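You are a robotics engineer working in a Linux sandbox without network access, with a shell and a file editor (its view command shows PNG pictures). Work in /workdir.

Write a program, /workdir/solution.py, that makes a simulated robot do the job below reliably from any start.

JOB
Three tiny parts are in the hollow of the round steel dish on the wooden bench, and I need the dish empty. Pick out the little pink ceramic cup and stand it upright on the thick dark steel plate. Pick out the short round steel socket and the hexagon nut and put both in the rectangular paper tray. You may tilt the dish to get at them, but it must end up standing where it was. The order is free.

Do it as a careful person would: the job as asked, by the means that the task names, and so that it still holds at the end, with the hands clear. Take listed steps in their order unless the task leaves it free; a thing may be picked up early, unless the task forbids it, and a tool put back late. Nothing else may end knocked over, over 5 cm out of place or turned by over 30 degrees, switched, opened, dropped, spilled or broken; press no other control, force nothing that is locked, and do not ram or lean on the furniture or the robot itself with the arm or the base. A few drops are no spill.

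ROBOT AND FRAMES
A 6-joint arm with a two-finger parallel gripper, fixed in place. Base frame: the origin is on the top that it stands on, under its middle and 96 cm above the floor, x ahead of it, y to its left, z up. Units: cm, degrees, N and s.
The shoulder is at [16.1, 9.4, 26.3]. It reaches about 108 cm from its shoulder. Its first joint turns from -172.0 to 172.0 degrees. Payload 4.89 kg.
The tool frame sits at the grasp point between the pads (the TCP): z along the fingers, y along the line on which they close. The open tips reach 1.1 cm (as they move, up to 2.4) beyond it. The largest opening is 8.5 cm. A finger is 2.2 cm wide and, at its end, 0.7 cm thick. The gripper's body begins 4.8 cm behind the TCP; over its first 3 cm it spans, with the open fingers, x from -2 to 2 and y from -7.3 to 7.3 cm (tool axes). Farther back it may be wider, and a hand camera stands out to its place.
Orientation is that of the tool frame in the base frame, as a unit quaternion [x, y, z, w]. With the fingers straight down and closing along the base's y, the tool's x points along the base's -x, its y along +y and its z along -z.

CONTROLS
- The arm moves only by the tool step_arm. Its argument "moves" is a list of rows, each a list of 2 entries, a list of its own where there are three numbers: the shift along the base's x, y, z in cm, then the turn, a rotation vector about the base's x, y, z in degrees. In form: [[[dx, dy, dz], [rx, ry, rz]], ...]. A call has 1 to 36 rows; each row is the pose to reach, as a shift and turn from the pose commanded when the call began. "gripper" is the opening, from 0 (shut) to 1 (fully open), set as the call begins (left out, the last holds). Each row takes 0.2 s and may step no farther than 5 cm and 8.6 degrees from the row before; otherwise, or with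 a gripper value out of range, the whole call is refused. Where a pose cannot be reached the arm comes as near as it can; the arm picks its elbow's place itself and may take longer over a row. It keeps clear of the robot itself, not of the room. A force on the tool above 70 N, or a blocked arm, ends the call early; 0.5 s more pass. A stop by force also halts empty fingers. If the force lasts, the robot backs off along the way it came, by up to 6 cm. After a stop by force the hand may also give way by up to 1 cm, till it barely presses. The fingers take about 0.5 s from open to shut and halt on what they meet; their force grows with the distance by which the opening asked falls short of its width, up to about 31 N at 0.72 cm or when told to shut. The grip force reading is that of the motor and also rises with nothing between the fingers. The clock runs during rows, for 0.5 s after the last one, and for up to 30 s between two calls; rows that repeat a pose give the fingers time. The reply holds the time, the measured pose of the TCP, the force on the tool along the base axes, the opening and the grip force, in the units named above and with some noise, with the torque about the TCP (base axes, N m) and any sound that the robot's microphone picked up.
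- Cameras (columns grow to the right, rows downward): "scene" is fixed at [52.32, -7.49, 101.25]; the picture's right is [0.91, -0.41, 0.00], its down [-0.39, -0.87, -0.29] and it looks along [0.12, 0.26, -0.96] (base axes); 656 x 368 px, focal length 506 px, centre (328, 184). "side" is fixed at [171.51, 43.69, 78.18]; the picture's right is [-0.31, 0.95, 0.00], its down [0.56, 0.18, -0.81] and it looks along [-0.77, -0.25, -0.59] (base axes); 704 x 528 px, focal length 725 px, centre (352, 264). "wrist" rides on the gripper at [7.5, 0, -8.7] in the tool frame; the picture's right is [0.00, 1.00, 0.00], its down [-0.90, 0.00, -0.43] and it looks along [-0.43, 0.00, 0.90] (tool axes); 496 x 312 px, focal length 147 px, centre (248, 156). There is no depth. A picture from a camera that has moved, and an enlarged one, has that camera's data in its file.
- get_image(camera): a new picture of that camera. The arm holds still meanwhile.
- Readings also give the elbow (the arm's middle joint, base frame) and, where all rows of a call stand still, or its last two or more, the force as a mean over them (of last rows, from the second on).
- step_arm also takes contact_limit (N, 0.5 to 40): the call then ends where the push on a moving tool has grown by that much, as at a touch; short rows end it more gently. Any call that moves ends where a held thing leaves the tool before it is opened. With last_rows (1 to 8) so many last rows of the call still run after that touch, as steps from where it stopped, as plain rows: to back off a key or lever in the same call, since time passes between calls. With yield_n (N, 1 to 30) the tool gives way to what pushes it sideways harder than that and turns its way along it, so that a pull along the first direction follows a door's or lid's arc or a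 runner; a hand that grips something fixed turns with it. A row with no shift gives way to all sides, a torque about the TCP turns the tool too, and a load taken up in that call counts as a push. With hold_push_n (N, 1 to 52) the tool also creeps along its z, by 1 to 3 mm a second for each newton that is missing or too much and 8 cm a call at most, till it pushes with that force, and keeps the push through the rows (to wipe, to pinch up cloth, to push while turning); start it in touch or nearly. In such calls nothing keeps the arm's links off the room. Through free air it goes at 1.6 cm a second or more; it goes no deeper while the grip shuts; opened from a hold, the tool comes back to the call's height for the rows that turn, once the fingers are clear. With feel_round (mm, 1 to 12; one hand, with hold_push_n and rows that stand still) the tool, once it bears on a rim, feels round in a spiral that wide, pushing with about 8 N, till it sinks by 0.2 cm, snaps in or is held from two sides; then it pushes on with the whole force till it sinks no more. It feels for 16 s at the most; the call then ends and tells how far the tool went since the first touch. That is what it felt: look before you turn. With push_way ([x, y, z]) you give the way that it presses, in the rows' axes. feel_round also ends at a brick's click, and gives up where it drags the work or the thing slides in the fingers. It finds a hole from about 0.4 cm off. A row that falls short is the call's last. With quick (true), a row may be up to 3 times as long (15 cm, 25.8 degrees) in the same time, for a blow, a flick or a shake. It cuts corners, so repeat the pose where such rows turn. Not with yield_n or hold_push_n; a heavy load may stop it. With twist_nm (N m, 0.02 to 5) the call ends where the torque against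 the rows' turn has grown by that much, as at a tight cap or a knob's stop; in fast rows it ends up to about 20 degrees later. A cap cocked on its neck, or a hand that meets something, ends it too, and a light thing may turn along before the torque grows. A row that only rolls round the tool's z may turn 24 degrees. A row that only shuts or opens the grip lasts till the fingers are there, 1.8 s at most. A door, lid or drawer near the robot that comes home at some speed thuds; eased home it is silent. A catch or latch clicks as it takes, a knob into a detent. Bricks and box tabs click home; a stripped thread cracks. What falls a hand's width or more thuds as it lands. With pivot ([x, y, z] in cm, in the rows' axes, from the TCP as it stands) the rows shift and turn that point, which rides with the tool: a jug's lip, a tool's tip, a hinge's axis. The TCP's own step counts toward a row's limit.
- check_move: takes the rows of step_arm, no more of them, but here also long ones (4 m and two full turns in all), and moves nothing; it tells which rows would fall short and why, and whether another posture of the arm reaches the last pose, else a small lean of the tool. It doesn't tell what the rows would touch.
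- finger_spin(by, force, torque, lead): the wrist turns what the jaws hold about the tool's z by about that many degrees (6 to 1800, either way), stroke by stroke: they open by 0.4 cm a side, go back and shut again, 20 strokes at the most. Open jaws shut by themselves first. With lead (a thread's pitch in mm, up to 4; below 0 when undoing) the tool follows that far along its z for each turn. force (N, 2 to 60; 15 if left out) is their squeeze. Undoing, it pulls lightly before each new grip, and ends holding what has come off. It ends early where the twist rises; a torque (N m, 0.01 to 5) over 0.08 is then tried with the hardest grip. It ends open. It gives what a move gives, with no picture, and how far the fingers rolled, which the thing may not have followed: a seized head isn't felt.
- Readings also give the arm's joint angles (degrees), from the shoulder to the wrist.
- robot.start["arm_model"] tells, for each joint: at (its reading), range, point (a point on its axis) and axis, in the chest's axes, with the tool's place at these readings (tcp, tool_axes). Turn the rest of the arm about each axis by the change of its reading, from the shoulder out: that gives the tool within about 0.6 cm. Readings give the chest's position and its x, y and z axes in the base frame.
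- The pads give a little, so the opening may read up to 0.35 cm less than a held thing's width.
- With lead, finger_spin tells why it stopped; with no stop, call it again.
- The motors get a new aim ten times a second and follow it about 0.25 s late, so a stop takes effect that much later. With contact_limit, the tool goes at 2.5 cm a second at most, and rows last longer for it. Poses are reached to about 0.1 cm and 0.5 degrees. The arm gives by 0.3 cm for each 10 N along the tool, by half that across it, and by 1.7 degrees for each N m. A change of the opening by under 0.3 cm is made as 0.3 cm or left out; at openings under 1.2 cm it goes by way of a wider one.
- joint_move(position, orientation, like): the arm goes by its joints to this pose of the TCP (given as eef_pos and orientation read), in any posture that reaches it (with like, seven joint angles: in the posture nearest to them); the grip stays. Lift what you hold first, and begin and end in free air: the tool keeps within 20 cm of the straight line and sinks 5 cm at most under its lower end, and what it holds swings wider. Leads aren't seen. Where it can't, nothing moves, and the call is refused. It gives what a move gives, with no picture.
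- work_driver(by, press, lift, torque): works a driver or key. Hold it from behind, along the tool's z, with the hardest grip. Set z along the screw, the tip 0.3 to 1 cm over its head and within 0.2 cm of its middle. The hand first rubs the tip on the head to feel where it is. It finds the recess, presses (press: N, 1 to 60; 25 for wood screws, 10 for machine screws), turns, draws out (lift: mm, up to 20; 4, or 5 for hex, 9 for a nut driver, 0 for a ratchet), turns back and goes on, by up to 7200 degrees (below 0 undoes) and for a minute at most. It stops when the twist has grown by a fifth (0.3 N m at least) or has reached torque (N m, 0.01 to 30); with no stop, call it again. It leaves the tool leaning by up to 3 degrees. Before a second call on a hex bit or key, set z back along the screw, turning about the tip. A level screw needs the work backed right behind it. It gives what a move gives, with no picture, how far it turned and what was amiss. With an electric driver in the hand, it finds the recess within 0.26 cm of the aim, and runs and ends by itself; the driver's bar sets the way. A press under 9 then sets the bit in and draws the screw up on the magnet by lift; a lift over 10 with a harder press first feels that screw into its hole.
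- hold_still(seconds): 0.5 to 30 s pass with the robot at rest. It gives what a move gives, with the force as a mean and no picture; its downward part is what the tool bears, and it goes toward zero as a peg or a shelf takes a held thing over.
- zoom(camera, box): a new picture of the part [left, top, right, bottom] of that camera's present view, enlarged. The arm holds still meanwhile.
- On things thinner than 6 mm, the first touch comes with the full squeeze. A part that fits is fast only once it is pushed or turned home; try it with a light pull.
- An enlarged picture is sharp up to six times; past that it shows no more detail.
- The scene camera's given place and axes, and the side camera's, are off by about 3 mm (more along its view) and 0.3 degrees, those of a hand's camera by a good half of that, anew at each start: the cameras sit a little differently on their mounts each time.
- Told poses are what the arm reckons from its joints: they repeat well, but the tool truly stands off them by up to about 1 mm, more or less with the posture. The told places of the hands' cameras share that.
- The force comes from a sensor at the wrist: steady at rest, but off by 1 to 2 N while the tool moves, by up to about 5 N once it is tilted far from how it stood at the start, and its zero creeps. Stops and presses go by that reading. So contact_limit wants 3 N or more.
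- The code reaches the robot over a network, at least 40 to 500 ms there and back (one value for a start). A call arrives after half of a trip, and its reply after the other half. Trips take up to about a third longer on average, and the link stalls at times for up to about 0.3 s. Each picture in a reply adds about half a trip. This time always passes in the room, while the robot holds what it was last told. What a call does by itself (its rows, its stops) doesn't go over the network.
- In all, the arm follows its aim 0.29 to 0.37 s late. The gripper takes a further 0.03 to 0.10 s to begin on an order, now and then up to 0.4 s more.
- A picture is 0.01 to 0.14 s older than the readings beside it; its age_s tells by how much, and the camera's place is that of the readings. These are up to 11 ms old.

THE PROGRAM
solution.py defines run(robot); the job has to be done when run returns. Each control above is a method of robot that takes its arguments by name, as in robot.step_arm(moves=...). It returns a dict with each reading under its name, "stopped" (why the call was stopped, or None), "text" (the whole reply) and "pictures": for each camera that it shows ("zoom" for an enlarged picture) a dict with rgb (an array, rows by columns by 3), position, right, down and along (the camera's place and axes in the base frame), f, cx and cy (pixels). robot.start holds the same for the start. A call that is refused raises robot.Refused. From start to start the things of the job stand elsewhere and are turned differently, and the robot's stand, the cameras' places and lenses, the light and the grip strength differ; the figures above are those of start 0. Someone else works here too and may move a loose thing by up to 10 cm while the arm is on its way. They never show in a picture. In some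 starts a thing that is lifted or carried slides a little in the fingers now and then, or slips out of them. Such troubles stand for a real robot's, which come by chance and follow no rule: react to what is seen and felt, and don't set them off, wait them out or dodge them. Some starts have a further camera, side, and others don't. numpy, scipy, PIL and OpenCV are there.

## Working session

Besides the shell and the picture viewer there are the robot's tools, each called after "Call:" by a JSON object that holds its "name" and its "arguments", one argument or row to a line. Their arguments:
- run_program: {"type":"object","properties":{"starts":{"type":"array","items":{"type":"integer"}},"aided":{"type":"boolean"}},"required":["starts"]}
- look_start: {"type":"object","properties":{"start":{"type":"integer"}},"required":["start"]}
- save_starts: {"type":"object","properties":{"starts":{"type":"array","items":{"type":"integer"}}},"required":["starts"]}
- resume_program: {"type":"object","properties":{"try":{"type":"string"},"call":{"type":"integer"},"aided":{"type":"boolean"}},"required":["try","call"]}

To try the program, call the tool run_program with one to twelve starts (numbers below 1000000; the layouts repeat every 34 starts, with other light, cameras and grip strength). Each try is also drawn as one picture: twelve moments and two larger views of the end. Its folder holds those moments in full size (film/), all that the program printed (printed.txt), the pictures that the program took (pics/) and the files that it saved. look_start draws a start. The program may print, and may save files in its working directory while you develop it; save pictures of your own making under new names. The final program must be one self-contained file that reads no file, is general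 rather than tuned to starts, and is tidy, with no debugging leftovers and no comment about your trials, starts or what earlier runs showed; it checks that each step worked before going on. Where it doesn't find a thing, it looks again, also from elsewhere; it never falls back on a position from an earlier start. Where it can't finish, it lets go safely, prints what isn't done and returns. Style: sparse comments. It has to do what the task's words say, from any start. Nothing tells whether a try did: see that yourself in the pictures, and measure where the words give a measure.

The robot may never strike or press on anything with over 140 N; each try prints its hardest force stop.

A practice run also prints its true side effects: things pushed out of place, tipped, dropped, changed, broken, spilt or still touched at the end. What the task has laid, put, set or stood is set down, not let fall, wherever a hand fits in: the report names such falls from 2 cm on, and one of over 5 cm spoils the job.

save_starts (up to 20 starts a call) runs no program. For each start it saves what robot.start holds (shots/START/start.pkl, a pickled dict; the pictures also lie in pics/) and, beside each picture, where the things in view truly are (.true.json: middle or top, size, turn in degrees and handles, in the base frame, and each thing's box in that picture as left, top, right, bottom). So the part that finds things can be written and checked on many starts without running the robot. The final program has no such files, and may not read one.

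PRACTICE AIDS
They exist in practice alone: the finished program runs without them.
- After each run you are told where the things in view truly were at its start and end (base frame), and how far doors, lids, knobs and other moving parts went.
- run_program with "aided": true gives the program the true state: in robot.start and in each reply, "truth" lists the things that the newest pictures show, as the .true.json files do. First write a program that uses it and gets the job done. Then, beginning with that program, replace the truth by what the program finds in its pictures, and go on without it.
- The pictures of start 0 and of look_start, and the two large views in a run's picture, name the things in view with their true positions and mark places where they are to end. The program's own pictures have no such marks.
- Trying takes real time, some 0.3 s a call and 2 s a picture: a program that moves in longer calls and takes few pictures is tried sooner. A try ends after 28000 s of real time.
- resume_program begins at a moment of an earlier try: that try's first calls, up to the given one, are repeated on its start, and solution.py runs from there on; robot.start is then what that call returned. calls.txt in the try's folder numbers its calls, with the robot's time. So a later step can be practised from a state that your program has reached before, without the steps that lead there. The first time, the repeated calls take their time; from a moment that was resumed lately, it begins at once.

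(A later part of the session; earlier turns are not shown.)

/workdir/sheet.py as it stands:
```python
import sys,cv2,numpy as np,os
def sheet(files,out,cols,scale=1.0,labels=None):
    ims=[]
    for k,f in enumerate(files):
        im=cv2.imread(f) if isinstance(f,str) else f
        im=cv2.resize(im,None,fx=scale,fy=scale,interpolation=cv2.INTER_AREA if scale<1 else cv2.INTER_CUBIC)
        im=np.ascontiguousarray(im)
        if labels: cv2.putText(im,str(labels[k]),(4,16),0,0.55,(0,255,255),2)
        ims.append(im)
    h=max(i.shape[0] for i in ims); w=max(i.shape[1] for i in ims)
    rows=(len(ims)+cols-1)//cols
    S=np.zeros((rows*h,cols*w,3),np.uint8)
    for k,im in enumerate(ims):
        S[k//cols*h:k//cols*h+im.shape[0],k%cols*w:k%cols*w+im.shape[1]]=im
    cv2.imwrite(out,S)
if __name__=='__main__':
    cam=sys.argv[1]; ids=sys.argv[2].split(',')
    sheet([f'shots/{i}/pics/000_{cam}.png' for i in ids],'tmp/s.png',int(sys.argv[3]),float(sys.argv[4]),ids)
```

```bash
cd /workdir && cat p_find.py p_part.py t_spy.py dev.py
```

```text
DISH_FLOOR, DISH_RIM = (6.2, 1.4), (7.38, 4.2)
PLATE_HALF, PLATE_TOP = (8.0, 4.5), 1.2
TRAY_HALF, TRAY_TOP, TRAY_FLOOR = (6.5, 5.0), 5.0, 0.4
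JUG_FOOT, JUG_RIM = (4.6, 0.0), (5.9, 14.5)


def holder_outline(kind, place):
    """A place is x, y, the height of the bench and the turn."""
    foot, yaw = place[:3], place[3]
    if kind == "dish":
        return joined(circle(foot + z * UP, r, 80) for r, z in (DISH_FLOOR, DISH_RIM))
    if kind == "plate":
        return rectangle(foot + PLATE_TOP * UP, yaw, PLATE_HALF, 0.1)
    return rectangle(foot + TRAY_TOP * UP, yaw, np.subtract(TRAY_HALF, 0.1), 1.0)


def beyond(kind, points, place):
    """How far points lie outside a holder's rim, seen from above."""
    d = points - place[:3]
    if kind == "dish":
        return np.hypot(d[..., 0], d[..., 1]) - DISH_RIM[0]
    half = PLATE_HALF if kind == "plate" else TRAY_HALF
    return np.maximum(abs(d @ unit(place[3])) - half[0], abs(d @ unit(place[3] + 90)) - half[1])


def best(fits):
    return max(fits, key=lambda fit: fit[0])


def climb(score, start, steps):
    """A nearby maximum of score over the entries whose step is not zero."""
    free = np.diag(steps)[np.flatnonzero(steps)]
    simplex = np.r_[np.zeros((1, len(free))), np.eye(len(free))]
    top = optimize.minimize(lambda u: -score(start + u @ free), simplex[0], method="Nelder-Mead",
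                            options=dict(initial_simplex=simplex, xatol=0.04, fatol=1e-3, maxfev=150))
    return -top.fun, start + top.x @ free


def peaks(scores, count, spacing):
    tops = np.flatnonzero(scores == ndimage.maximum_filter(scores, spacing))
    return [np.unravel_index(k, scores.shape) for k in tops[np.argsort(-scores.flat[tops])[:count]]]


def fit_holder(kind, views, place, free_height=False, blurs=(0.5, 0.2, 0.06)):
    for blur in blurs:
        steps = (blur + 0.05) * np.array([1, 1, 3 * free_height, 8 * (kind != "dish")])
        score, place = climb(lambda p: np.mean([v.support(holder_outline(kind, p), blur) for v in views]),
                             place, steps)
    return score, place


def find_holder(kind, views, centre, half, heights):
    """The best match as (score, place), from gaps of its shape in the wood."""
    top = {"dish": DISH_RIM[1], "plate": PLATE_TOP, "tray": TRAY_TOP}[kind]
    patch, guesses = grid(np.zeros(3), 10.4, 0.4), []
    for z in heights:
        cells = grid(np.r_[centre[:2], z + top], half + 10, 0.4)
        wood = np.mean([v.read(v.wood, cells, 0.5) for v in views], axis=0)
        for yaw in [0] if kind == "dish" else range(0, 180, 9):
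            out = beyond(kind, patch, np.array([0, 0, 0, yaw]))
            ring, inside = abs(out - 1) < 0.7, abs(out + 1.3) < 1
            match = cv2.filter2D(wood, -1, np.float32(ring / ring.sum() - inside / inside.sum()))
            guesses += [(match[k], np.r_[cells[k][:2], z, yaw]) for k in peaks(match, 4, 25)]
    guesses.sort(key=lambda g: -g[0])
    fits, tried = [(0.0, guesses[0][1])], []
    for match, place in guesses:
        if match > 0.35 and len(tried) < 5 and all(flat_distance(place, p) > 5 for p in tried):
            tried.append(place)
            score, place = fit_holder(kind, views, place, len(heights) > 1)
            fits.append((score * (0.5 + 0.5 * match), place))
    return best(fits)


def find_bench(views, z, centre):
    """Its four sides as (outward direction, offset), and those that may have the wall behind them."""
    cells = grid(np.r_[centre[:2], z], 80, 0.4)
    tops, borders, holes = [], [], []
    for view in views:
        seen = ndimage.binary_erosion(view.shows(cells), iterations=2)
        wood, light = view.read(view.wood, cells) > 0.5, view.read(view.tint, cells, 9)[..., 0]
        labels, count = ndimage.label(ndimage.binary_opening(wood, iterations=3))
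        if count:
            top = ndimage.binary_fill_holes(labels == 1 + np.bincount(labels.flat)[1:].argmax())
            tops.append(cells[top])
            borders.append(cells[top & seen & ~ndimage.binary_erosion(top)])
        dots = (light == ndimage.minimum_filter(light, 9)) & (light < view.wood_tint[0] - 0.7)
        holes += [p for p in cells[dots] if view.read(view.wood, circle(p, 1.6, 12)[0], 0.8).min() > 0.5]
    top, border = np.concatenate(tops), np.concatenate(borders)
    yaw = max(np.arange(0, 180, 0.25), key=lambda a: (np.histogram(border @ unit(a), 500, (-200, 200))[0] ** 2).sum())
    sides = []
    for n in unit(yaw + np.arange(0, 360, 90)):
        outermost, edge = np.percentile(top @ n, 99.9), border @ n
        edge = edge[abs(edge - outermost) < 2.5]
        sides.append((n, np.percentile(edge, 35) if len(edge) > 40 else outermost))
    # The dog holes run along the front edge.
    counts = [sum(offset - hole @ n < 11 for hole in holes) for n, offset in sides]
    front = int(np.argmax(counts))
    return sides, [sides[front - 2]] if counts[front] >= 2 else sides


def lens_error(view, tcp, rotation):
    """How far the wrist camera sits from its told place, by the outline of the open fingers."""
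    corners = np.array([[1.1, 4.95, 0.3], [1.1, 4.95, 1.1], [1.1, 4.25, 1.1], [-1.1, 4.25, 1.1], [-1.1, 4.25, -2.4]])
    points, strokes = joined(line(a * [1, side, 1], b * [1, side, 1], 10)
                             for side in (-1, 1) for a, b in zip(corners, corners[1:]))
    error = np.zeros(3)
    for blur in (0.3, 0.12, 0.04):
        score, error = climb(lambda e: view.support((tcp + (points - e) @ rotation.T, strokes @ rotation.T), blur),
                             error, np.full(3, blur))
    return score, error


def find_jug(views, centre):
    """The clear jug shows as wood that is a little darker and greener inside its outline than outside."""
    feet, spokes = grid(centre, 50, 0.8).reshape(-1, 1, 3), unit(np.arange(0, 360, 12))
    fits = []
    for view in views:
        facing = ((view.eye - feet) * (spokes - 0.09 * UP)).sum(-1, keepdims=True) > JUG_FOOT[0]
        outline = feet + np.where(facing, *(r * spokes + z * UP for r, z in (JUG_FOOT, JUG_RIM)))
        shade = np.dstack([cv2.GaussianBlur(view.tint @ np.float32([1, 0, 5]), (0, 0), 0.8), view.tint[..., 1]])
        inner, outer = (view.read(shade, outline + side * spokes) for side in (-0.9, 0.9))
        on_wood = np.minimum(inner[..., 1], outer[..., 1]) > 0.5 * view.wood_tint[1]
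        scores = (np.clip((outer - inner)[..., 0] / 0.15, -1, 1) * on_wood).mean(-1)
        fits.append((scores.max(), feet[scores.argmax(), 0]))
    return best(fits)


# Profiles as (distance from the middle, radius), and the radius of the bore.
SHAPES = {"cup": ([(-2.3, 0.87), (0.35, 0.87), (2.3, 0.6)], 0.34),
          "socket": ([(-1.35, 0.9), (1.35, 0.9)], 0.63),
          "nut": ([(-0.33, 0.85), (0.33, 0.85)], 0.42)}


@dataclass
class Part:
    """Yaw is the way a lying part's top points, or the way a flat of a standing part faces."""
    kind: str
    foot: np.ndarray
    yaw: float
    lying: bool
    score: float = 0.0

    @property
    def rise(self):
        end, radius = SHAPES[self.kind][0][0]
        return radius if self.lying else -end

    @property
    def belief(self):
        """Straight edges of other things look more like a lying part than like a standing one."""
        return self.score * (1 if not self.lying else 0.65 if self.kind == "nut" else 0.87)

    @property
    def middle(self):
        return self.foot + self.rise * UP

    @property
    def axes(self):
        ahead, left = unit(self.yaw), unit(self.yaw + 90)
        return np.array([-UP, left, ahead] if self.lying else [ahead, left, UP])

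    def distance(self, points):
        """From its side to these points, seen from above."""
        d = (points - self.foot) * [1, 1, 0]
        reach = self.lying * max(SHAPES[self.kind][0][-1][0] - 0.5, 0)
        d = d - np.clip(d @ unit(self.yaw), -reach, reach)[..., None] * unit(self.yaw)
        return np.linalg.norm(d, axis=-1) - 0.95


def ring(radius, axes, hexagon):
    """Spokes, normals and strokes of a circle or a hexagon round the third axis."""
    angles = np.arange(7.5, 360, 15)
    facing = np.round(angles / 60) * 60 if hexagon else angles
    spokes = radius * unit(angles) / np.cos(np.radians(angles - facing))[:, None]
    return spokes @ axes, unit(facing) @ axes, radius * np.radians(15) * unit(facing + 90) @ axes


def part_outline(kind, middle, axes, eye):
    (profile, bore), pieces = SHAPES[kind], []
    for height, radius in (profile[0], profile[-1]):
        centre = middle[..., None, :] + height * axes[2]
        end_seen = height * (eye - centre) @ axes[2] > 0
        spokes, normals, strokes = ring(radius, axes, kind == "nut")
        seen = end_seen | (((eye - centre - spokes) * normals).sum(-1) > 0)
        pieces.append((centre + spokes, strokes * seen[..., None]))
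        if end_seen.any():
            spokes, _, strokes = ring(bore, axes, kind == "socket")
            pieces.append((centre + spokes, strokes * end_seen[..., None]))
    side = np.cross(eye - middle, axes[2])
    side /= np.linalg.norm(side, axis=-1, keepdims=True) + 1e-9
    for sign in () if kind == "nut" else (-1, 1):
        corners = [middle + height * axes[2] + sign * radius * side for height, radius in profile]
        pieces += [line(a, b, 7) for a, b in zip(corners, corners[1:])]
    return joined(pieces)


def likeness(views, kind, middle, axes, blur):
    """How well a part of this kind would explain the views, by its edges and its colour."""
    scores = []
    for view in views:
        body = middle[..., None, :] + np.linspace(-0.7, 0.7, 5)[:, None] * SHAPES[kind][0][0][0] * axes[2]
        pink = view.read(view.pink, body).mean(-1)
        edges = view.support(part_outline(kind, middle, axes, view.eye), blur)
        scores.append(edges * (pink if kind == "cup" else 1 - 0.7 * pink))
    return (np.mean(scores, axis=0) + np.min(scores, axis=0)) / 2


def fit_part(views, part, blurs=(0.12, 0.04)):
    def moved(place, score=0.0):
        return Part(part.kind, place[:3], place[3], part.lying, score)

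    place = np.r_[part.foot, part.yaw]
    for blur in blurs:
        steps = (blur + 0.03) * np.array([1, 1, 0, 100 * (part.lying or part.kind != "cup")])
        score, place = climb(lambda p: likeness(views, part.kind, moved(p).middle, moved(p).axes, blur), place, steps)
    return moved(place, score)


def candidates(views, kind, feet):
    """The best fits of one kind of part, standing and lying, at any of these points."""
    found = []
    for lying, yaws in ((False, (0,) if kind == "cup" else (0, 20, 40)), (True, range(0, 360 if kind == "cup" else 180, 20))):
        trials = [Part(kind, feet, yaw, lying) for yaw in yaws]
        scores = np.array([likeness(views, kind, t.middle, t.axes, 0.16) for t in trials])
        for _ in range(2):
            turn, k = np.unravel_index(scores.argmax(), scores.shape)
            found.append(fit_part(views, Part(kind, feet[k], yaws[turn], lying)))
            scores[:, np.linalg.norm(feet - feet[k], axis=1) < 1.5] = -1
    return found


import pickle,sys,time,traceback
LOG=[];OUT=open('trace.txt','w')
NAME={'cup':'ceramic nozzle','socket':'socket','nut':'nut'}
def log(*a): print(*a,file=OUT,flush=True)
def both(*a): log(*a); print(*a)
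class Spy:
    def __init__(s,r): s.r=r; s.start=r.start; s.Refused=r.Refused; s.T={t['name']:t for t in r.start.get('truth',[])}; s.rel=None; s.job=None; s.n=0
    def __getattr__(s,n):
        def f(**kw):
            fr=sys._getframe(1); tag=[]
            while fr and fr.f_code.co_name!='work': tag.append(fr.f_code.co_name); fr=fr.f_back
            tag='/'.join(t for t in tag[::-1] if t not in ('g','go','reach','move','rest','picture')); held=s.job.hold and NAME[s.job.hold.kind]
            r=getattr(s.r,n)(**kw); s.n+=1
            if n=='check_move':
                if 'fall short' in r['text']: log('  check_move short',tag,r['text'][:150].replace('\n',' '))
                return r
            for t in r.get('truth',[]):
                o=s.T.get(t['name'])
                if o and 'size' in t and t['name']!=held and np.linalg.norm(np.array(o['centre'])-t['centre'])>.4:
                    m=f"MOVED {t['name']} {o['centre']} -> {t['centre']} tilt {t['tilt']} in {tag} tcp {r.get('eef_pos')}"; log(m); print(m[:120])
                s.T[t['name']]=t
            if n=='step_arm':
                rel=None
                if held and held in s.T:
                    rel=Rotation.from_quat(r['orientation']).inv().apply(np.array(s.T[held]['centre'])-r['eef_pos']).round(2)
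                    if s.rel is not None and 'grip' not in tag and np.linalg.norm(rel-s.rel)>.35: both('SLIDE',held,tag,s.rel,rel,'at',s.T[held]['centre'],'tilt',s.T[held]['tilt'],'w',r['grip_width'])
                s.rel=rel
                extra=[l for l in r['text'].split('\n')[11:] if 'chest' not in l and 'joints allow' not in l and 'stopped' not in l]
                ang=(Rotation.from_matrix(Rotation.from_quat(r['orientation']).as_matrix()*[-1,1,-1]).as_euler('ZYX',degrees=True)*[1,-1,1]).round()
                log(s.n,r['time'],tag,r['eef_pos'],ang,r['force'],r['grip_width'],(r['stopped'] or '')[:90],extra or '',rel if rel is not None else '',s.T[held]['tilt'] if held in s.T else '')
                if any(w in r['text'] for w in ('blocked','leant','thud')): print('!!',tag,r['stopped'],extra)
            if r.get('pictures'):
                log(s.n,'pic',len(LOG),tag); LOG.append(dict(tag=tag,pics=r['pictures'],truth=dict(s.T),pose=s.job.arm.pose,width=s.job.arm.width,err=s.job.lens_error,hold=s.job.hold and dict(vars(s.job.hold)),z=s.job.bench.z))
            return r
        return f
def _short(r):
    if isinstance(r,Part): return f'{r.kind}({r.score:.2f} {r.foot.round(2)} y{r.yaw:.0f} {"L" if r.lying else "U"})'
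    if isinstance(r,dict): return {k:_short(v) for k,v in r.items()}
    if isinstance(r,(tuple,list)): return [_short(v) for v in r]
    if isinstance(r,np.ndarray): return r.round(2).tolist()
    return round(float(r),2) if isinstance(r,(float,np.floating)) else r if isinstance(r,(str,bool,type(None))) else '.'
def _logged(f,name,only=None):
    def g(*a,**k):
        t=time.process_time(); r=f(*a,**k)
        if not only or sys._getframe(1).f_code.co_name in only: log('   >',name,[x for x in a if isinstance(x,str)] or '',_short(r),'%.1fs'%(time.process_time()-t))
        return r
    return g
for _n in ('find_jug','lens_error','find_bench','candidates'): globals()[_n]=_logged(globals()[_n],_n)
fit_part=_logged(fit_part,'fit_part',('pick',)); best=_logged(best,'best',('track','survey','search','measure_hold'))
for _n in ('track','inspect','approach','measure_hold','scan'): setattr(Job,_n,_logged(getattr(Job,_n),_n))
_init=Job.__init__
def _init2(self,robot): robot.job=self; _init(self,robot)
Job.__init__=_init2
_run=run
def run(robot):
    try: _run(Spy(robot))
    except Exception: print(traceback.format_exc()[-900:])
    finally: pickle.dump(LOG,open('log.pkl','wb')); OUT.close()
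import pickle,glob,json,os,time
import numpy as np
for f in ('p_arm.py','p_view.py','p_find.py','p_part.py','p_job.py'):
    if os.path.exists(f): exec(compile(open(f).read(),f,'exec'))
from sheet import sheet
NZ='ceramic nozzle'; PL='thick steel plate'; TR='paper tray'; DI='steel parts dish'
def shot(i):
    s=pickle.load(open(f'shots/{i}/start.pkl','rb'));T={}
    for f in glob.glob(f'shots/{i}/pics/*.true.json'):
        for t in json.load(open(f))['things']: T[t['name']]=t
    y=T['nut']['yaw']; z0=round(T['nut']['foot_top_z'][0]-1.4,1)
    d=np.array(T[NZ]['centre'])+3*unit(y)-2*unit(y+90)
    tr=dict(dish=np.r_[d[:2],z0,0],plate=np.r_[T[PL]['centre'][:2],z0,T[PL]['yaw']],tray=np.r_[T[TR]['centre'][:2],z0,T[TR]['yaw']])
    return s,T,tr
def logs(pat):
    for f in sorted(glob.glob(f'runs/{pat}/log.pkl')):
        L=pickle.load(open(f,'rb')); i=int(f.split('start')[1].split('/')[0])
        for e in L: e['view']=View(list(e['pics'].values())[0])
        yield i,L
def bgr(v): return np.ascontiguousarray(v.rgb[...,::-1]).clip(0,255).astype(np.uint8)
def gray(a): return cv2.cvtColor((np.clip(a,0,1)*255).astype(np.uint8),cv2.COLOR_GRAY2BGR)

NAME={'cup':NZ,'socket':'socket','nut':'nut'}
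def clogs(pat):
    for i,L in logs(pat):
        e=L[0]; sc,err=lens_error(e['view'],e['pose'][:3],tool_axes(e['pose'][3:]))
        for e in L:
            if 'scene' not in e['pics'] and e['tag']!='end': e['view'].eye+=tool_axes(e['pose'][3:])@err
        yield i,L
def draw(v,outs,scale=2):
    im=cv2.resize(bgr(v),None,fx=scale,fy=scale,interpolation=cv2.INTER_CUBIC)
    for (P,S),col in outs:
        for p,s in zip(P,S):
            if np.linalg.norm(s)>0:
                a,b=(((v.project(q)+.5)*scale-.5)*16 for q in (p-.3*s,p+.3*s)); cv2.line(im,tuple(map(int,a)),tuple(map(int,b)),col,1,cv2.LINE_AA,4)
    return im
```

```bash
cd /workdir && ls runs | tail -12; cat runs/010_start14/printed.txt; grep -n "measure_hold\|SLIDE\|MOVED\|> best" runs/010_start14/trace.txt | cut -c1-220 | head -80
```

```text
009_start19
009_start23
009_start3
009_start5
010_start14
010_start17
010_start20
010_start21
010_start22
010_start24
010_start25
010_start26
The socket: it slid in the fingers.
The socket: it slid in the fingers.
The socket: it slipped from the fingers.
Done.
1:   > best  [0.69, [19.18, -29.53, 1.65, 0.0]] 0.5s
15:   > best  [0.62, [19.91, -29.34, 0.07, 0.0]] 0.2s
16:   > best  [0.72, [30.56, -50.49, 0.07, 66.69]] 1.1s
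17:   > best  [0.55, [30.87, 0.92, 0.07, 0.03]] 0.9s
23:   > best  [0.69, [31.12, -50.4, 0.07, 66.92]] 0.1s
30:   > best  [0.6, [19.82, -29.34, 0.07, 0.0]] 0.0s
35:   > best  [0.53, [19.88, -29.33, 0.07, 0.0]] 0.1s
52:29 pic 8 pick/measure_hold
53:   > best  [0.39, [0.2, 0.04, 1.21]] 0.2s
54:   > measure_hold  0.25 0.3s
57:32 pic 9 put/measure_hold
58:   > best  [0.43, [-0.0, -0.01, 0.71]] 0.1s
59:   > measure_hold  0.04 0.2s
61:   > best  [0.44, [31.13, -50.48, 0.07, 66.75]] 0.1s
72:   > best  [0.43, [31.15, -50.45, 0.07, 66.54]] 0.1s
77:   > best  [0.41, [31.13, -50.47, 0.07, 66.66]] 0.1s
84:   > best  [0.6, [19.86, -29.36, 0.07, 0.0]] 0.0s
89:   > best  [0.56, [19.9, -29.35, 0.07, 0.0]] 0.1s
105:61 pic 17 pick/measure_hold
106:   > best  [0.34, [0.96, -0.07, 0.05]] 0.1s
107:   > measure_hold  0.97 0.2s
119:   > best  [0.61, [19.85, -29.36, 0.07, 0.0]] 0.0s
124:   > best  [0.56, [19.9, -29.34, 0.07, 0.0]] 0.0s
140:85 pic 22 pick/measure_hold
141:   > best  [0.32, [1.88, 0.0, 1.36]] 0.2s
142:   > measure_hold  1.94 0.3s
154:   > best  [0.61, [19.84, -29.36, 0.07, 0.0]] 0.0s
159:   > best  [0.55, [19.9, -29.35, 0.07, 0.0]] 0.0s
181:   > best  [0.61, [19.86, -29.34, 0.07, 0.0]] 0.0s
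186:   > best  [0.57, [19.91, -29.34, 0.07, 0.0]] 0.1s
202:   > measure_hold  . 0.0s
205:   > measure_hold  . 0.0s
207:   > best  [0.41, [31.57, 1.27, 0.07, 0.59]] 0.1s
211:   > measure_hold  . 0.0s
213:   > best  [0.41, [31.59, 1.26, 0.07, 0.56]] 0.1s
224:   > best  [0.61, [31.68, 1.14, 0.07, 0.53]] 0.1s
229:   > best  [0.48, [31.68, 1.15, 0.07, 0.5]] 0.1s
236:   > best  [0.57, [19.97, -29.34, 0.07, 0.0]] 0.0s
241:   > best  [0.54, [19.91, -29.36, 0.07, 0.0]] 0.0s
256:160 pic 39 pick/measure_hold
257:   > best  [0.38, [0.24, -0.08, 0.21]] 0.1s
258:   > measure_hold  0.26 0.2s
261:163 pic 40 put/measure_hold
262:   > best  [0.25, [-0.37, 0.04, -0.06]] 0.2s
263:   > measure_hold  0.37 0.3s
265:   > best  [0.49, [31.69, 1.06, 0.07, 0.47]] 0.1s
276:   > best  [0.61, [31.69, 1.13, 0.07, 0.52]] 0.1s
281:   > best  [0.49, [31.68, 1.08, 0.07, 0.43]] 0.1s
289:   > best  [0.57, [19.96, -29.33, 0.07, 0.0]] 0.0s
294:   > best  [0.55, [19.9, -29.35, 0.07, 0.0]] 0.1s
```

Call:
{"name": "run_program", "arguments": {
  "starts": [27,28,31,32,33,1,2,4,6,7,8,9],
  "aided": true
}}

```text
start 27: the simulator could not run this start; take another

start 28: the program ran to its end; ended at 201 s after 117 calls; force stops 0; side effects: none; picture: runs/011_start28/film.png
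truly, at the start (base frame, cm): ceramic nozzle middle [72.0, 12.5, -4.2], turned 0.0 degrees; thick steel plate middle [103.0, 24.3, -7.4], turned 26.0 degrees; socket middle [78.0, 10.5, -5.2], turned 0.0 degrees; paper tray middle [51.3, -13.0, -5.5], turned 176.0 degrees; nut middle [73.0, 7.5, -6.2], turned 0.0 degrees; steel parts dish middle [75.0, 10.5, -5.9], turned 0.0 degrees
truly, at the end (base frame, cm): ceramic nozzle middle [101.5, 20.6, -4.4], turned 30.0 degrees; thick steel plate middle [103.0, 24.3, -7.4], turned 26.0 degrees; socket middle [51.3, -11.6, -6.2], turned 77.0 degrees; paper tray middle [51.3, -13.0, -5.5], turned 176.0 degrees; nut middle [51.1, -14.8, -7.2], turned 25.0 degrees; steel parts dish middle [75.0, 10.5, -5.9], turned 0.0 degrees; right fitting bench drawer middle [82.8, 14.6, -21.9], slid to 0.0 (shut 0.0, open 38.5); measuring jug middle [110.0, 6.1, -0.7], turned -180.0 degrees
truly, parts that move: right fitting bench drawer slides from 0 (shut) to 385 (open) mm: 0 at the start, 0 to 0 on the way, 0 at the end
Done.

start 31: the program ran to its end; ended at 161 s after 117 calls; force stops 0; side effects: none; picture: runs/011_start31/film.png
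truly, at the start (base frame, cm): ceramic nozzle middle [77.0, 22.0, -4.2], turned 0.0 degrees; thick steel plate middle [96.6, 22.8, -7.4], turned -73.0 degrees; socket middle [83.0, 20.0, -5.2], turned 0.0 degrees; paper tray middle [58.2, -3.4, -5.5], turned 24.0 degrees; nut middle [78.0, 17.0, -6.2], turned 0.0 degrees
truly, at the end (base frame, cm): ceramic nozzle middle [94.4, 22.0, -4.4], turned 44.0 degrees; thick steel plate middle [96.6, 22.8, -7.4], turned -73.0 degrees; socket middle [57.4, -1.5, -6.2], turned -76.0 degrees; paper tray middle [58.2, -3.4, -5.5], turned 24.0 degrees; nut middle [58.9, -5.1, -7.2], turned 54.0 degrees; steel parts dish middle [80.0, 20.0, -5.9], turned 0.0 degrees; measuring jug middle [114.9, 15.6, -0.7], turned 180.0 degrees
Done.

start 32: the program ran to its end; ended at 163 s after 117 calls; force stops 0; side effects: none; picture: runs/011_start32/film.png
truly, at the start (base frame, cm): ceramic nozzle middle [72.0, 6.7, -4.2], turned 0.0 degrees; thick steel plate middle [95.1, 15.2, -7.4], turned 14.0 degrees; socket middle [78.0, 4.7, -5.2], turned 0.0 degrees; paper tray middle [66.0, -11.9, -5.5], turned -108.0 degrees; nut middle [73.0, 1.7, -6.2], turned 0.0 degrees
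truly, at the end (base frame, cm): ceramic nozzle middle [95.8, 12.7, -4.4], turned 39.0 degrees; thick steel plate middle [95.1, 15.2, -7.4], turned 14.0 degrees; socket middle [63.9, -11.2, -6.2], turned -19.0 degrees; paper tray middle [66.1, -11.7, -5.5], turned -108.0 degrees; nut middle [66.9, -14.6, -7.2], turned -78.0 degrees; steel parts dish middle [75.0, 4.7, -5.9], turned 0.0 degrees; measuring jug middle [110.0, 0.3, -0.7], turned -180.0 degrees
Done.

start 33: the simulator could not run this start; take another

start 1: the program ran to its end; ended at 208 s after 131 calls; force stops 0; side effects: none; picture: runs/011_start1/film.png
truly, at the start (base frame, cm): ceramic nozzle middle [72.0, 25.7, -4.2], turned 0.0 degrees; thick steel plate middle [94.1, 5.3, -7.4], turned -163.0 degrees; socket middle [78.0, 23.7, -5.2], turned 0.0 degrees; paper tray middle [65.6, -2.4, -5.5], turned -128.0 degrees; nut middle [73.0, 20.7, -6.2], turned 0.0 degrees; steel parts dish middle [75.0, 23.7, -5.9], turned 0.0 degrees
truly, at the end (base frame, cm): ceramic nozzle middle [94.7, 3.0, -4.4], turned 33.0 degrees; thick steel plate middle [94.1, 5.3, -7.4], turned -163.0 degrees; socket middle [66.9, -3.4, -6.2], turned -50.0 degrees; paper tray middle [65.6, -2.4, -5.5], turned -128.0 degrees; nut middle [64.1, -1.2, -7.2], turned -98.0 degrees; steel parts dish middle [75.0, 23.7, -5.9], turned 0.0 degrees; measuring jug middle [110.0, 19.3, -0.7], turned 180.0 degrees
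MOVED nut [73.0, 20.7, -6.2] -> [76.3, 26.8, -6.2] tilt 0 in pick tcp [72.98, 20.74, -1.75]
The nut: it is no longer where it was.
Done.

start 2: the program ran to its end; ended at 252 s after 142 calls; force stops 0; side effects: none; picture: runs/011_start2/film.png
truly, at the start (base frame, cm): ceramic nozzle middle [85.1, 17.0, -4.2], turned 0.0 degrees; thick steel plate middle [105.4, 12.6, -7.4], turned -93.0 degrees; socket middle [91.1, 15.0, -5.2], turned 0.0 degrees; paper tray middle [54.6, 18.4, -5.5], turned -139.0 degrees; nut middle [86.1, 12.0, -6.2], turned 0.0 degrees
truly, at the end (base frame, cm): ceramic nozzle middle [103.0, 12.8, -4.4], turned 27.0 degrees; thick steel plate middle [105.4, 12.6, -7.4], turned -93.0 degrees; socket middle [55.7, 17.1, -6.2], turned -58.0 degrees; paper tray middle [54.6, 18.4, -5.5], turned -139.0 degrees; nut middle [53.5, 19.8, -7.2], turned 72.0 degrees; steel parts dish middle [88.1, 15.0, -5.9], turned 0.0 degrees; measuring jug middle [123.0, 10.6, -0.7], turned 180.0 degrees
SLIDE nut put/approach [ 0.1  -0.01  2.18] [-4.01 -1.41 10.12] at [75.1, 16.5, -7.6] tilt 0 w 0.0
The nut: it slipped from the fingers.
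Done.

start 4: the program ran to its end; ended at 172 s after 114 calls; force stops 0; side effects: none; picture: runs/011_start4/film.png
truly, at the start (base frame, cm): ceramic nozzle middle [72.0, 0.3, -4.2], turned 0.0 degrees; thick steel plate middle [109.6, 11.5, -7.4], turned 40.0 degrees; socket middle [78.0, -1.7, -5.2], turned 0.0 degrees; paper tray middle [49.0, -14.0, -5.5], turned 157.0 degrees; nut middle [73.0, -4.7, -6.2], turned 0.0 degrees; steel parts dish middle [75.0, -1.7, -5.9], turned 0.0 degrees
truly, at the end (base frame, cm): ceramic nozzle middle [104.7, 10.6, -4.4], turned 37.0 degrees; thick steel plate middle [109.6, 11.5, -7.4], turned 40.0 degrees; socket middle [48.2, -15.5, -6.2], turned 65.0 degrees; paper tray middle [49.0, -14.0, -5.5], turned 157.0 degrees; nut middle [49.7, -12.3, -7.2], turned 8.0 degrees; steel parts dish middle [75.0, -1.7, -5.9], turned 0.0 degrees; right fitting bench drawer middle [82.8, 4.6, -21.9], slid to 0.0 (shut 0.0, open 38.5); measuring jug middle [110.0, -6.1, -0.7], turned 180.0 degrees
truly, parts that move: right fitting bench drawer slides from 0 (shut) to 385 (open) mm: 0 at the start, 0 to 0 on the way, 0 at the end
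Done.

start 6: the program ran to its end; ended at 199 s after 133 calls; force stops 0; side effects: none; picture: runs/011_start6/film.png
truly, at the start (base frame, cm): ceramic nozzle middle [91.0, 12.0, -4.2], turned 0.0 degrees; thick steel plate middle [109.4, 7.7, -7.4], turned -92.0 degrees; socket middle [97.0, 10.0, -5.2], turned 0.0 degrees; paper tray middle [55.0, 0.9, -5.5], turned -98.0 degrees; nut middle [92.0, 7.0, -6.2], turned 0.0 degrees
truly, at the end (base frame, cm): ceramic nozzle middle [106.8, 7.9, -4.4], turned 35.0 degrees; thick steel plate middle [109.4, 7.7, -7.4], turned -92.0 degrees; socket middle [56.6, 0.7, -6.2], turned -18.0 degrees; paper tray middle [55.0, 0.9, -5.5], turned -97.0 degrees; nut middle [53.0, 1.1, -7.2], turned -67.0 degrees; steel parts dish middle [94.0, 10.0, -5.9], turned 0.0 degrees; measuring jug middle [129.0, 5.6, -0.7], turned 180.0 degrees
The cup: it is no longer where it was.
Done.

start 7: the program ran to its end; ended at 229 s after 127 calls; force stops 0; side effects: none; picture: runs/011_start7/film.png
truly, at the start (base frame, cm): ceramic nozzle middle [77.0, 4.6, -4.2], turned 0.0 degrees; thick steel plate middle [89.5, 21.7, -7.4], turned 170.0 degrees; socket middle [83.0, 2.6, -5.2], turned 0.0 degrees; paper tray middle [57.4, -1.5, -5.5], turned -37.0 degrees; nut middle [78.0, -0.4, -6.2], turned 0.0 degrees; steel parts dish middle [80.0, 2.6, -5.9], turned 0.0 degrees
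truly, at the end (base frame, cm): ceramic nozzle middle [90.0, 24.1, -4.4], turned 48.0 degrees; thick steel plate middle [89.5, 21.7, -7.4], turned 170.0 degrees; socket middle [58.2, -0.3, -6.2], turned 55.0 degrees; paper tray middle [57.4, -1.5, -5.5], turned -37.0 degrees; nut middle [56.4, -2.9, -7.2], turned 53.0 degrees; steel parts dish middle [80.0, 2.6, -5.9], turned 0.0 degrees; measuring jug middle [115.0, -1.8, -0.7], turned -180.0 degrees
MOVED nut [78.0, -0.4, -6.2] -> [82.9, 1.4, -6.2] tilt 0 in pick tcp [77.9, -0.49, -1.92]
The nut: it is no longer where it was.
Done.

start 8: the program ran to its end; ended at 199 s after 131 calls; force stops 0; side effects: none; picture: runs/011_start8/film.png
truly, at the start (base frame, cm): ceramic nozzle middle [72.0, 17.0, -4.2], turned 0.0 degrees; thick steel plate middle [100.5, 27.0, -7.4], turned 141.0 degrees; socket middle [78.0, 15.0, -5.2], turned 0.0 degrees; paper tray middle [51.0, 7.3, -5.5], turned -98.0 degrees; nut middle [73.0, 12.0, -6.2], turned 0.0 degrees; steel parts dish middle [75.0, 15.0, -5.9], turned 0.0 degrees
truly, at the end (base frame, cm): ceramic nozzle middle [96.6, 27.0, -4.4], turned 47.0 degrees; thick steel plate middle [100.5, 27.0, -7.4], turned 141.0 degrees; socket middle [52.9, 7.1, -6.2], turned -16.0 degrees; paper tray middle [51.0, 7.3, -5.5], turned -98.0 degrees; nut middle [49.2, 7.4, -7.2], turned -7.0 degrees; steel parts dish middle [75.0, 15.0, -5.9], turned 0.0 degrees; measuring jug middle [110.0, 10.6, -0.7], turned 180.0 degrees
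MOVED nut [73.0, 12.0, -6.2] -> [77.5, 15.0, -6.2] tilt 0 in pick tcp [72.91, 12.0, -1.85]
The nut: it is no longer where it was.
Done.

start 9: the program ran to its end; ended at 176 s after 117 calls; force stops 0; side effects: none; picture: runs/011_start9/film.png
truly, at the start (base frame, cm): ceramic nozzle middle [82.3, 12.0, -4.2], turned 0.0 degrees; thick steel plate middle [109.5, 18.1, -7.4], turned -177.0 degrees; socket middle [88.3, 10.0, -5.2], turned 0.0 degrees; paper tray middle [47.9, -5.2, -5.5], turned 126.0 degrees; nut middle [83.3, 7.0, -6.2], turned 0.0 degrees; steel parts dish middle [85.3, 10.0, -5.9], turned 0.0 degrees
truly, at the end (base frame, cm): ceramic nozzle middle [109.4, 15.4, -4.4], turned 40.0 degrees; thick steel plate middle [109.5, 18.1, -7.4], turned -177.0 degrees; socket middle [49.5, -4.4, -6.2], turned 32.0 degrees; paper tray middle [47.9, -5.2, -5.5], turned 126.0 degrees; nut middle [46.3, -6.2, -7.2], turned -24.0 degrees; steel parts dish middle [85.3, 10.0, -5.9], turned 0.0 degrees; right fitting bench drawer middle [82.8, 4.6, -21.9], slid to 0.0 (shut 0.0, open 38.5); measuring jug middle [120.3, 5.6, -0.7], turned 180.0 degrees
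truly, parts that move: right fitting bench drawer slides from 0 (shut) to 385 (open) mm: 0 at the start, 0 to 0 on the way, 0 at the end
Done.
```

```bash
cd /workdir && sed -n 92,186p runs/010_start14/trace.txt | grep -v "look\|candidates" | cut -c1-240; sed -n 244,275p runs/010_start14/trace.txt | cut -c1-240
```

```text
   > inspect ['dish'] {'nut': 'nut(0.41 [ 16.94 -27.39   1.47] y3 U)', 'socket': 'socket(0.33 [ 19.92 -32.33   1.47] y1 U)'} 2.6s
52 80.1 pick/grip [25.0, -30.79, 14.35] [-65.  -0.   0.] [-0.1, -0.2, 0.6] 3.26    
54 82.3 pick/approach [19.92, -32.34, 10.62] [-69.  -0.   0.] [0.4, 0.3, 0.4] 3.26    
   > approach ['socket'] [19.92, -32.33, 4.18, 290.71, 0.0, 0.0] 0.4s
55 84.2 pick [19.91, -32.32, 8.37] [-69.  -0.  -0.] [0.0, -0.1, 0.7] 3.26    
56 pic 15 pick
   > fit_part  socket(0.44 [ 19.92 -32.26   1.47] y-0 U) 0.1s
57 87.3 pick [19.91, -32.37, 4.21] [-70.  -0.  -0.] [0.0, 0.2, 0.3] 3.26    
58 pic 16 pick
   > fit_part  socket(0.41 [ 19.85 -32.25   1.47] y1 U) 0.1s
59 89.0 pick/grip [19.91, -32.37, 4.21] [-70.  -0.  -0.] [0.1, 0.0, 0.5] 1.89    
60 91.3 pick/rise [19.92, -32.3, 10.58] [-70.  -0.  -0.] [-0.1, 0.1, 0.0] 1.85   [ 0.   -0.02  2.08] 0
61 pic 17 pick/measure_hold
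   > best  [0.34, [0.96, -0.07, 0.05]] 0.1s
   > measure_hold  0.97 0.2s
63 93.1 let_go/approach [19.89, -32.39, 10.56] [-70.  -0.  -0.] [-0.2, 0.3, -0.3] 1.85   [-0.02  0.01  2.06] 0
   > approach  [19.91, -32.37, 4.21, -69.64, -0.09, -0.07] 0.0s
64 95.8 let_go/set_down [19.89, -32.42, 6.31] [-70.  -0.  -0.] [0.4, 0.2, 0.3] 1.85   [0.01 0.02 2.11] 0
65 98.5 let_go/set_down [19.9, -32.43, 4.89] [-70.  -0.  -0.] [-0.4, 0.7, 2.7] 1.85 stopped in row 10: the force on the tool changed by as much as was asked; the commanded po  [0.02 0.01 2.09] 0
66 99.7 let_go/set_down [19.94, -32.33, 4.97] [-70.  -0.  -0.] [0.1, 0.2, -0.1] 1.85   [ 0.04 -0.02  2.07] 0
67 101.1 let_go/set_down/grip [19.94, -32.33, 4.97] [-70.  -0.  -0.] [0.0, 0.2, 0.1] 3.03   [-0.06 -0.06  2.17] 0
68 103.1 let_go/set_down/rise [19.91, -32.32, 10.59] [-70.  -0.  -0.] [0.3, -0.2, 0.2] 3.03    
69 104.7 let_go/set_down/grip [19.91, -32.33, 10.58] [-70.  -0.  -0.] [0.2, -0.1, 0.1] 8.51    
   > approach  [17.8, -34.23, 14.37, -64.52, 0.0, 0.0] 0.1s
   > best  [0.61, [19.85, -29.36, 0.07, 0.0]] 0.0s
   > track ['dish'] 0.05 0.1s
   > approach  [24.96, -30.81, 14.37, -64.61, 0.0, 0.0] 0.1s
   > best  [0.56, [19.9, -29.34, 0.07, 0.0]] 0.0s
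   > track ['dish'] 0.05 0.1s
   > inspect ['dish'] {'nut': 'nut(0.39 [ 16.94 -27.38   1.47] y6 U)', 'socket': 'socket(0.33 [ 19.86 -32.29   1.47] y13 U)'} 2.3s
76 112.7 pick/grip [24.94, -30.87, 14.34] [-65.   0.   0.] [-0.3, -0.4, 0.7] 3.37    
78 114.8 pick/approach [19.9, -32.29, 10.62] [-67.  -0.  -0.] [0.6, 0.3, 0.4] 3.37    
   > approach ['socket'] [19.86, -32.29, 4.18, 292.85, 0.0, 0.0] 0.2s
79 116.7 pick [19.89, -32.28, 8.36] [-67.  -0.  -0.] [0.3, 0.1, 0.4] 3.37    
80 pic 20 pick
   > fit_part  socket(0.44 [ 19.85 -32.23   1.47] y12 U) 0.0s
81 119.7 pick [19.84, -32.32, 4.2] [-67.   0.   0.] [0.2, 0.0, 0.5] 3.37    
82 pic 21 pick
   > fit_part  socket(0.41 [ 19.82 -32.19   1.47] y14 U) 0.0s
83 121.5 pick/grip [19.84, -32.32, 4.2] [-67.   0.   0.] [0.4, 0.0, 0.7] 1.81    
84 123.7 pick/rise [19.83, -32.29, 10.59] [-67.   0.   0.] [0.1, -0.1, -0.6] 1.66   [ 0.01 -0.05  3.19] 2
85 pic 22 pick/measure_hold
   > best  [0.32, [1.88, 0.0, 1.36]] 0.2s
   > measure_hold  1.94 0.3s
87 125.7 let_go/approach [19.83, -32.29, 10.58] [-67.   0.   0.] [0.1, -0.2, -0.6] 1.66   [ 0.01 -0.05  3.18] 2
   > approach  [19.84, -32.32, 4.2, -67.32, 0.06, 0.32] 0.0s
88 128.4 let_go/set_down [19.89, -32.34, 6.26] [-67.   0.   0.] [0.1, 0.2, 0.2] 1.66   [-0.06 -0.03  3.16] 2
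89 129.9 let_go/set_down [19.89, -32.31, 5.97] [-67.   0.   0.] [0.4, 0.0, 0.5] 1.66 stopped in row 4: the force on the tool changed by as much as was asked; the commanded pos  [-0.08 -0.04  3.17] 1
90 131.1 let_go/set_down [19.9, -32.33, 6.06] [-67.   0.   0.] [0.5, -0.2, 0.2] 1.66   [-0.06 -0.04  3.16] 1
91 132.5 let_go/set_down/grip [19.9, -32.33, 6.05] [-67.   0.   0.] [0.2, -0.2, 0.5] 2.92   [ 0.03 -0.01  3.25] 0
92 134.3 let_go/set_down/rise [19.89, -32.33, 10.63] [-67.   0.   0.] [-0.2, 0.1, 0.1] 2.92    
93 136.0 let_go/set_down/grip [19.89, -32.33, 10.62] [-67.   0.   0.] [-0.2, 0.1, 0.0] 8.51    
   > approach  [17.79, -34.22, 14.37, -64.52, 0.0, 0.0] 0.1s
   > best  [0.61, [19.84, -29.36, 0.07, 0.0]] 0.0s
   > track ['dish'] 0.06 0.1s
   > approach  [24.96, -30.81, 14.37, -64.63, 0.0, 0.0] 0.1s
   > best  [0.55, [19.9, -29.35, 0.07, 0.0]] 0.0s
   > track ['dish'] 0.06 0.1s
   > inspect ['dish'] {'nut': 'nut(0.39 [ 16.94 -27.39   1.47] y3 U)', 'socket': 'socket(0.33 [ 19.85 -32.25   1.47] y25 U)'} 2.3s
100 143.9 pick/grip [24.96, -30.83, 14.31] [-65.  -0.   0.] [-0.1, -0.1, 0.3] 3.37    
102 145.9 pick/approach [19.87, -32.26, 10.59] [-65.   0.   0.] [0.4, 0.3, 0.4] 3.37    
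   > approach ['socket'] [19.85, -32.25, 4.18, 294.79, 0.0, 0.0] 0.2s
103 147.8 pick [19.88, -32.23, 8.41] [-65.  -0.   0.] [-0.1, -0.2, 0.4] 3.37    
104 pic 25 pick
   > fit_part  socket(0.43 [ 19.81 -32.19   1.47] y25 U) 0.1s
105 150.9 pick [19.81, -32.26, 4.15] [-65.  -0.  -0.] [0.0, -0.1, 0.4] 3.37    
106 pic 26 pick
   > fit_part  socket(0.40 [ 19.79 -32.16   1.47] y23 U) 0.1s
107 152.7 pick/grip [19.81, -32.26, 4.16] [-65.  -0.  -0.] [0.0, -0.1, 0.5] 1.85    
108 154.4 pick/rise [19.78, -32.2, 9.35] [-65.  -0.  -0.] [0.2, 0.6, -0.1] 0.0 stopped in row 5: the held thing left the tool; the commanded pose is now the measured one  [-0.11  0.03  6.55] 0
109 155.8 let_go/grip [19.78, -32.21, 9.39] [-65.  -0.  -0.] [0.1, 0.2, 0.2] 2.89    
110 157.1 let_go/rise [19.77, -32.2, 10.5] [-65.  -0.  -1.] [0.1, 0.2, 0.1] 2.89    
111 158.7 let_go/grip [19.77, -32.2, 10.49] [-65.  -0.  -0.] [0.2, 0.3, 0.1] 8.51    
   > approach  [17.8, -34.23, 14.37, -64.52, 0.0, 0.0] 0.1s
   > best  [0.61, [19.86, -29.34, 0.07, 0.0]] 0.0s
   > track ['dish'] 0.04 0.1s
   > approach  [24.98, -30.79, 14.37, -64.58, 0.0, 0.0] 0.1s
   > best  [0.57, [19.91, -29.34, 0.07, 0.0]] 0.1s
   > inspect ['dish'] {'socket': 'socket(0.32 [ 19.74 -32.24   1.47] y19 U)'} 1.7s
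151 218.4 pick/grip [17.95, -34.24, 14.39] [-64.   0.  -0.] [0.3, -0.1, 0.5] 3.29    
153 220.3 pick/approach [19.7, -32.18, 10.58] [-71.  -0.  -0.] [-0.1, -0.4, 0.6] 3.29    
   > approach ['socket'] [19.74, -32.24, 4.18, 288.96, 0.0, 0.0] 0.3s
154 222.2 pick [19.73, -32.24, 8.39] [-71.  -0.  -0.] [0.2, 0.0, 0.7] 3.29    
155 pic 37 pick
   > fit_part  socket(0.40 [ 19.73 -32.16   1.47] y20 U) 0.1s
156 225.2 pick [19.74, -32.28, 4.17] [-71.   0.   0.] [0.3, -0.2, 0.9] 3.29    
157 pic 38 pick
   > fit_part  socket(0.41 [ 19.69 -32.12   1.47] y19 U) 0.0s
158 227.0 pick/grip [19.74, -32.29, 4.18] [-71.   0.   0.] [0.5, 0.0, 0.7] 1.85    
159 229.2 pick/rise [19.73, -32.27, 10.59] [-71.   0.   0.] [-0.4, 0.2, -0.1] 1.85   [-0.01 -0.05  1.39] 1
160 pic 39 pick/measure_hold
   > best  [0.38, [0.24, -0.08, 0.21]] 0.1s
   > measure_hold  0.26 0.2s
162 235.5 put/approach [34.24, 1.12, 10.54] [ 1. -9. -0.] [0.0, -0.4, 0.1] 1.81   [-0.05 -0.01  1.25] 9
   > approach  [34.3, 1.18, 3.53, 0.5, -8.99, -0.32] 0.2s
163 pic 40 put/measure_hold
   > best  [0.25, [-0.37, 0.04, -0.06]] 0.2s
   > measure_hold  0.37 0.3s
164 pic 41 put
   > best  [0.49, [31.69, 1.06, 0.07, 0.47]] 0.1s
   > track ['tray'] 0.09 0.2s
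165 239.7 put/set_down [34.42, 1.22, 5.7] [ 0. -9. -0.] [-0.1, -0.4, 0.2] 1.81   [ 0.03 -0.01  1.22] 9
166 243.3 put/set_down [34.34, 1.16, 3.12] [ 1. -9. -0.] [-0.1, 0.0, 0.8] 1.81 stopped in row 14: the force on the tool changed by as much as was asked; the commanded po  [-0.05 -0.05  1.23] 9
167 244.5 put/set_down [34.24, 1.19, 3.22] [ 1. -9. -0.] [-0.3, 0.1, 0.2] 1.81   [-0.05  0.02  1.23] 9
168 245.9 put/set_down/grip [34.24, 1.19, 3.21] [ 1. -9. -0.] [0.0, 0.0, 0.3] 3.03   [0.31 0.02 1.48] 0
169 248.4 put/set_down/rise [34.25, 1.17, 10.6] [ 1. -9. -0.] [0.3, -0.3, 0.1] 3.03    
170 250.0 put/set_down/grip [34.25, 1.17, 10.59] [ 1. -9. -0.] [0.1, -0.1, 0.1] 8.47    
172 252.2 inspect/look/approach [35.04, 5.17, 14.38] [ 2.  0. -0.] [-0.1, -0.5, 0.4] 8.47    
   > approach  [35.02, 5.2, 14.37, 2.37, 0.0, 0.0] 0.1s
173 pic 42 inspect/look
```

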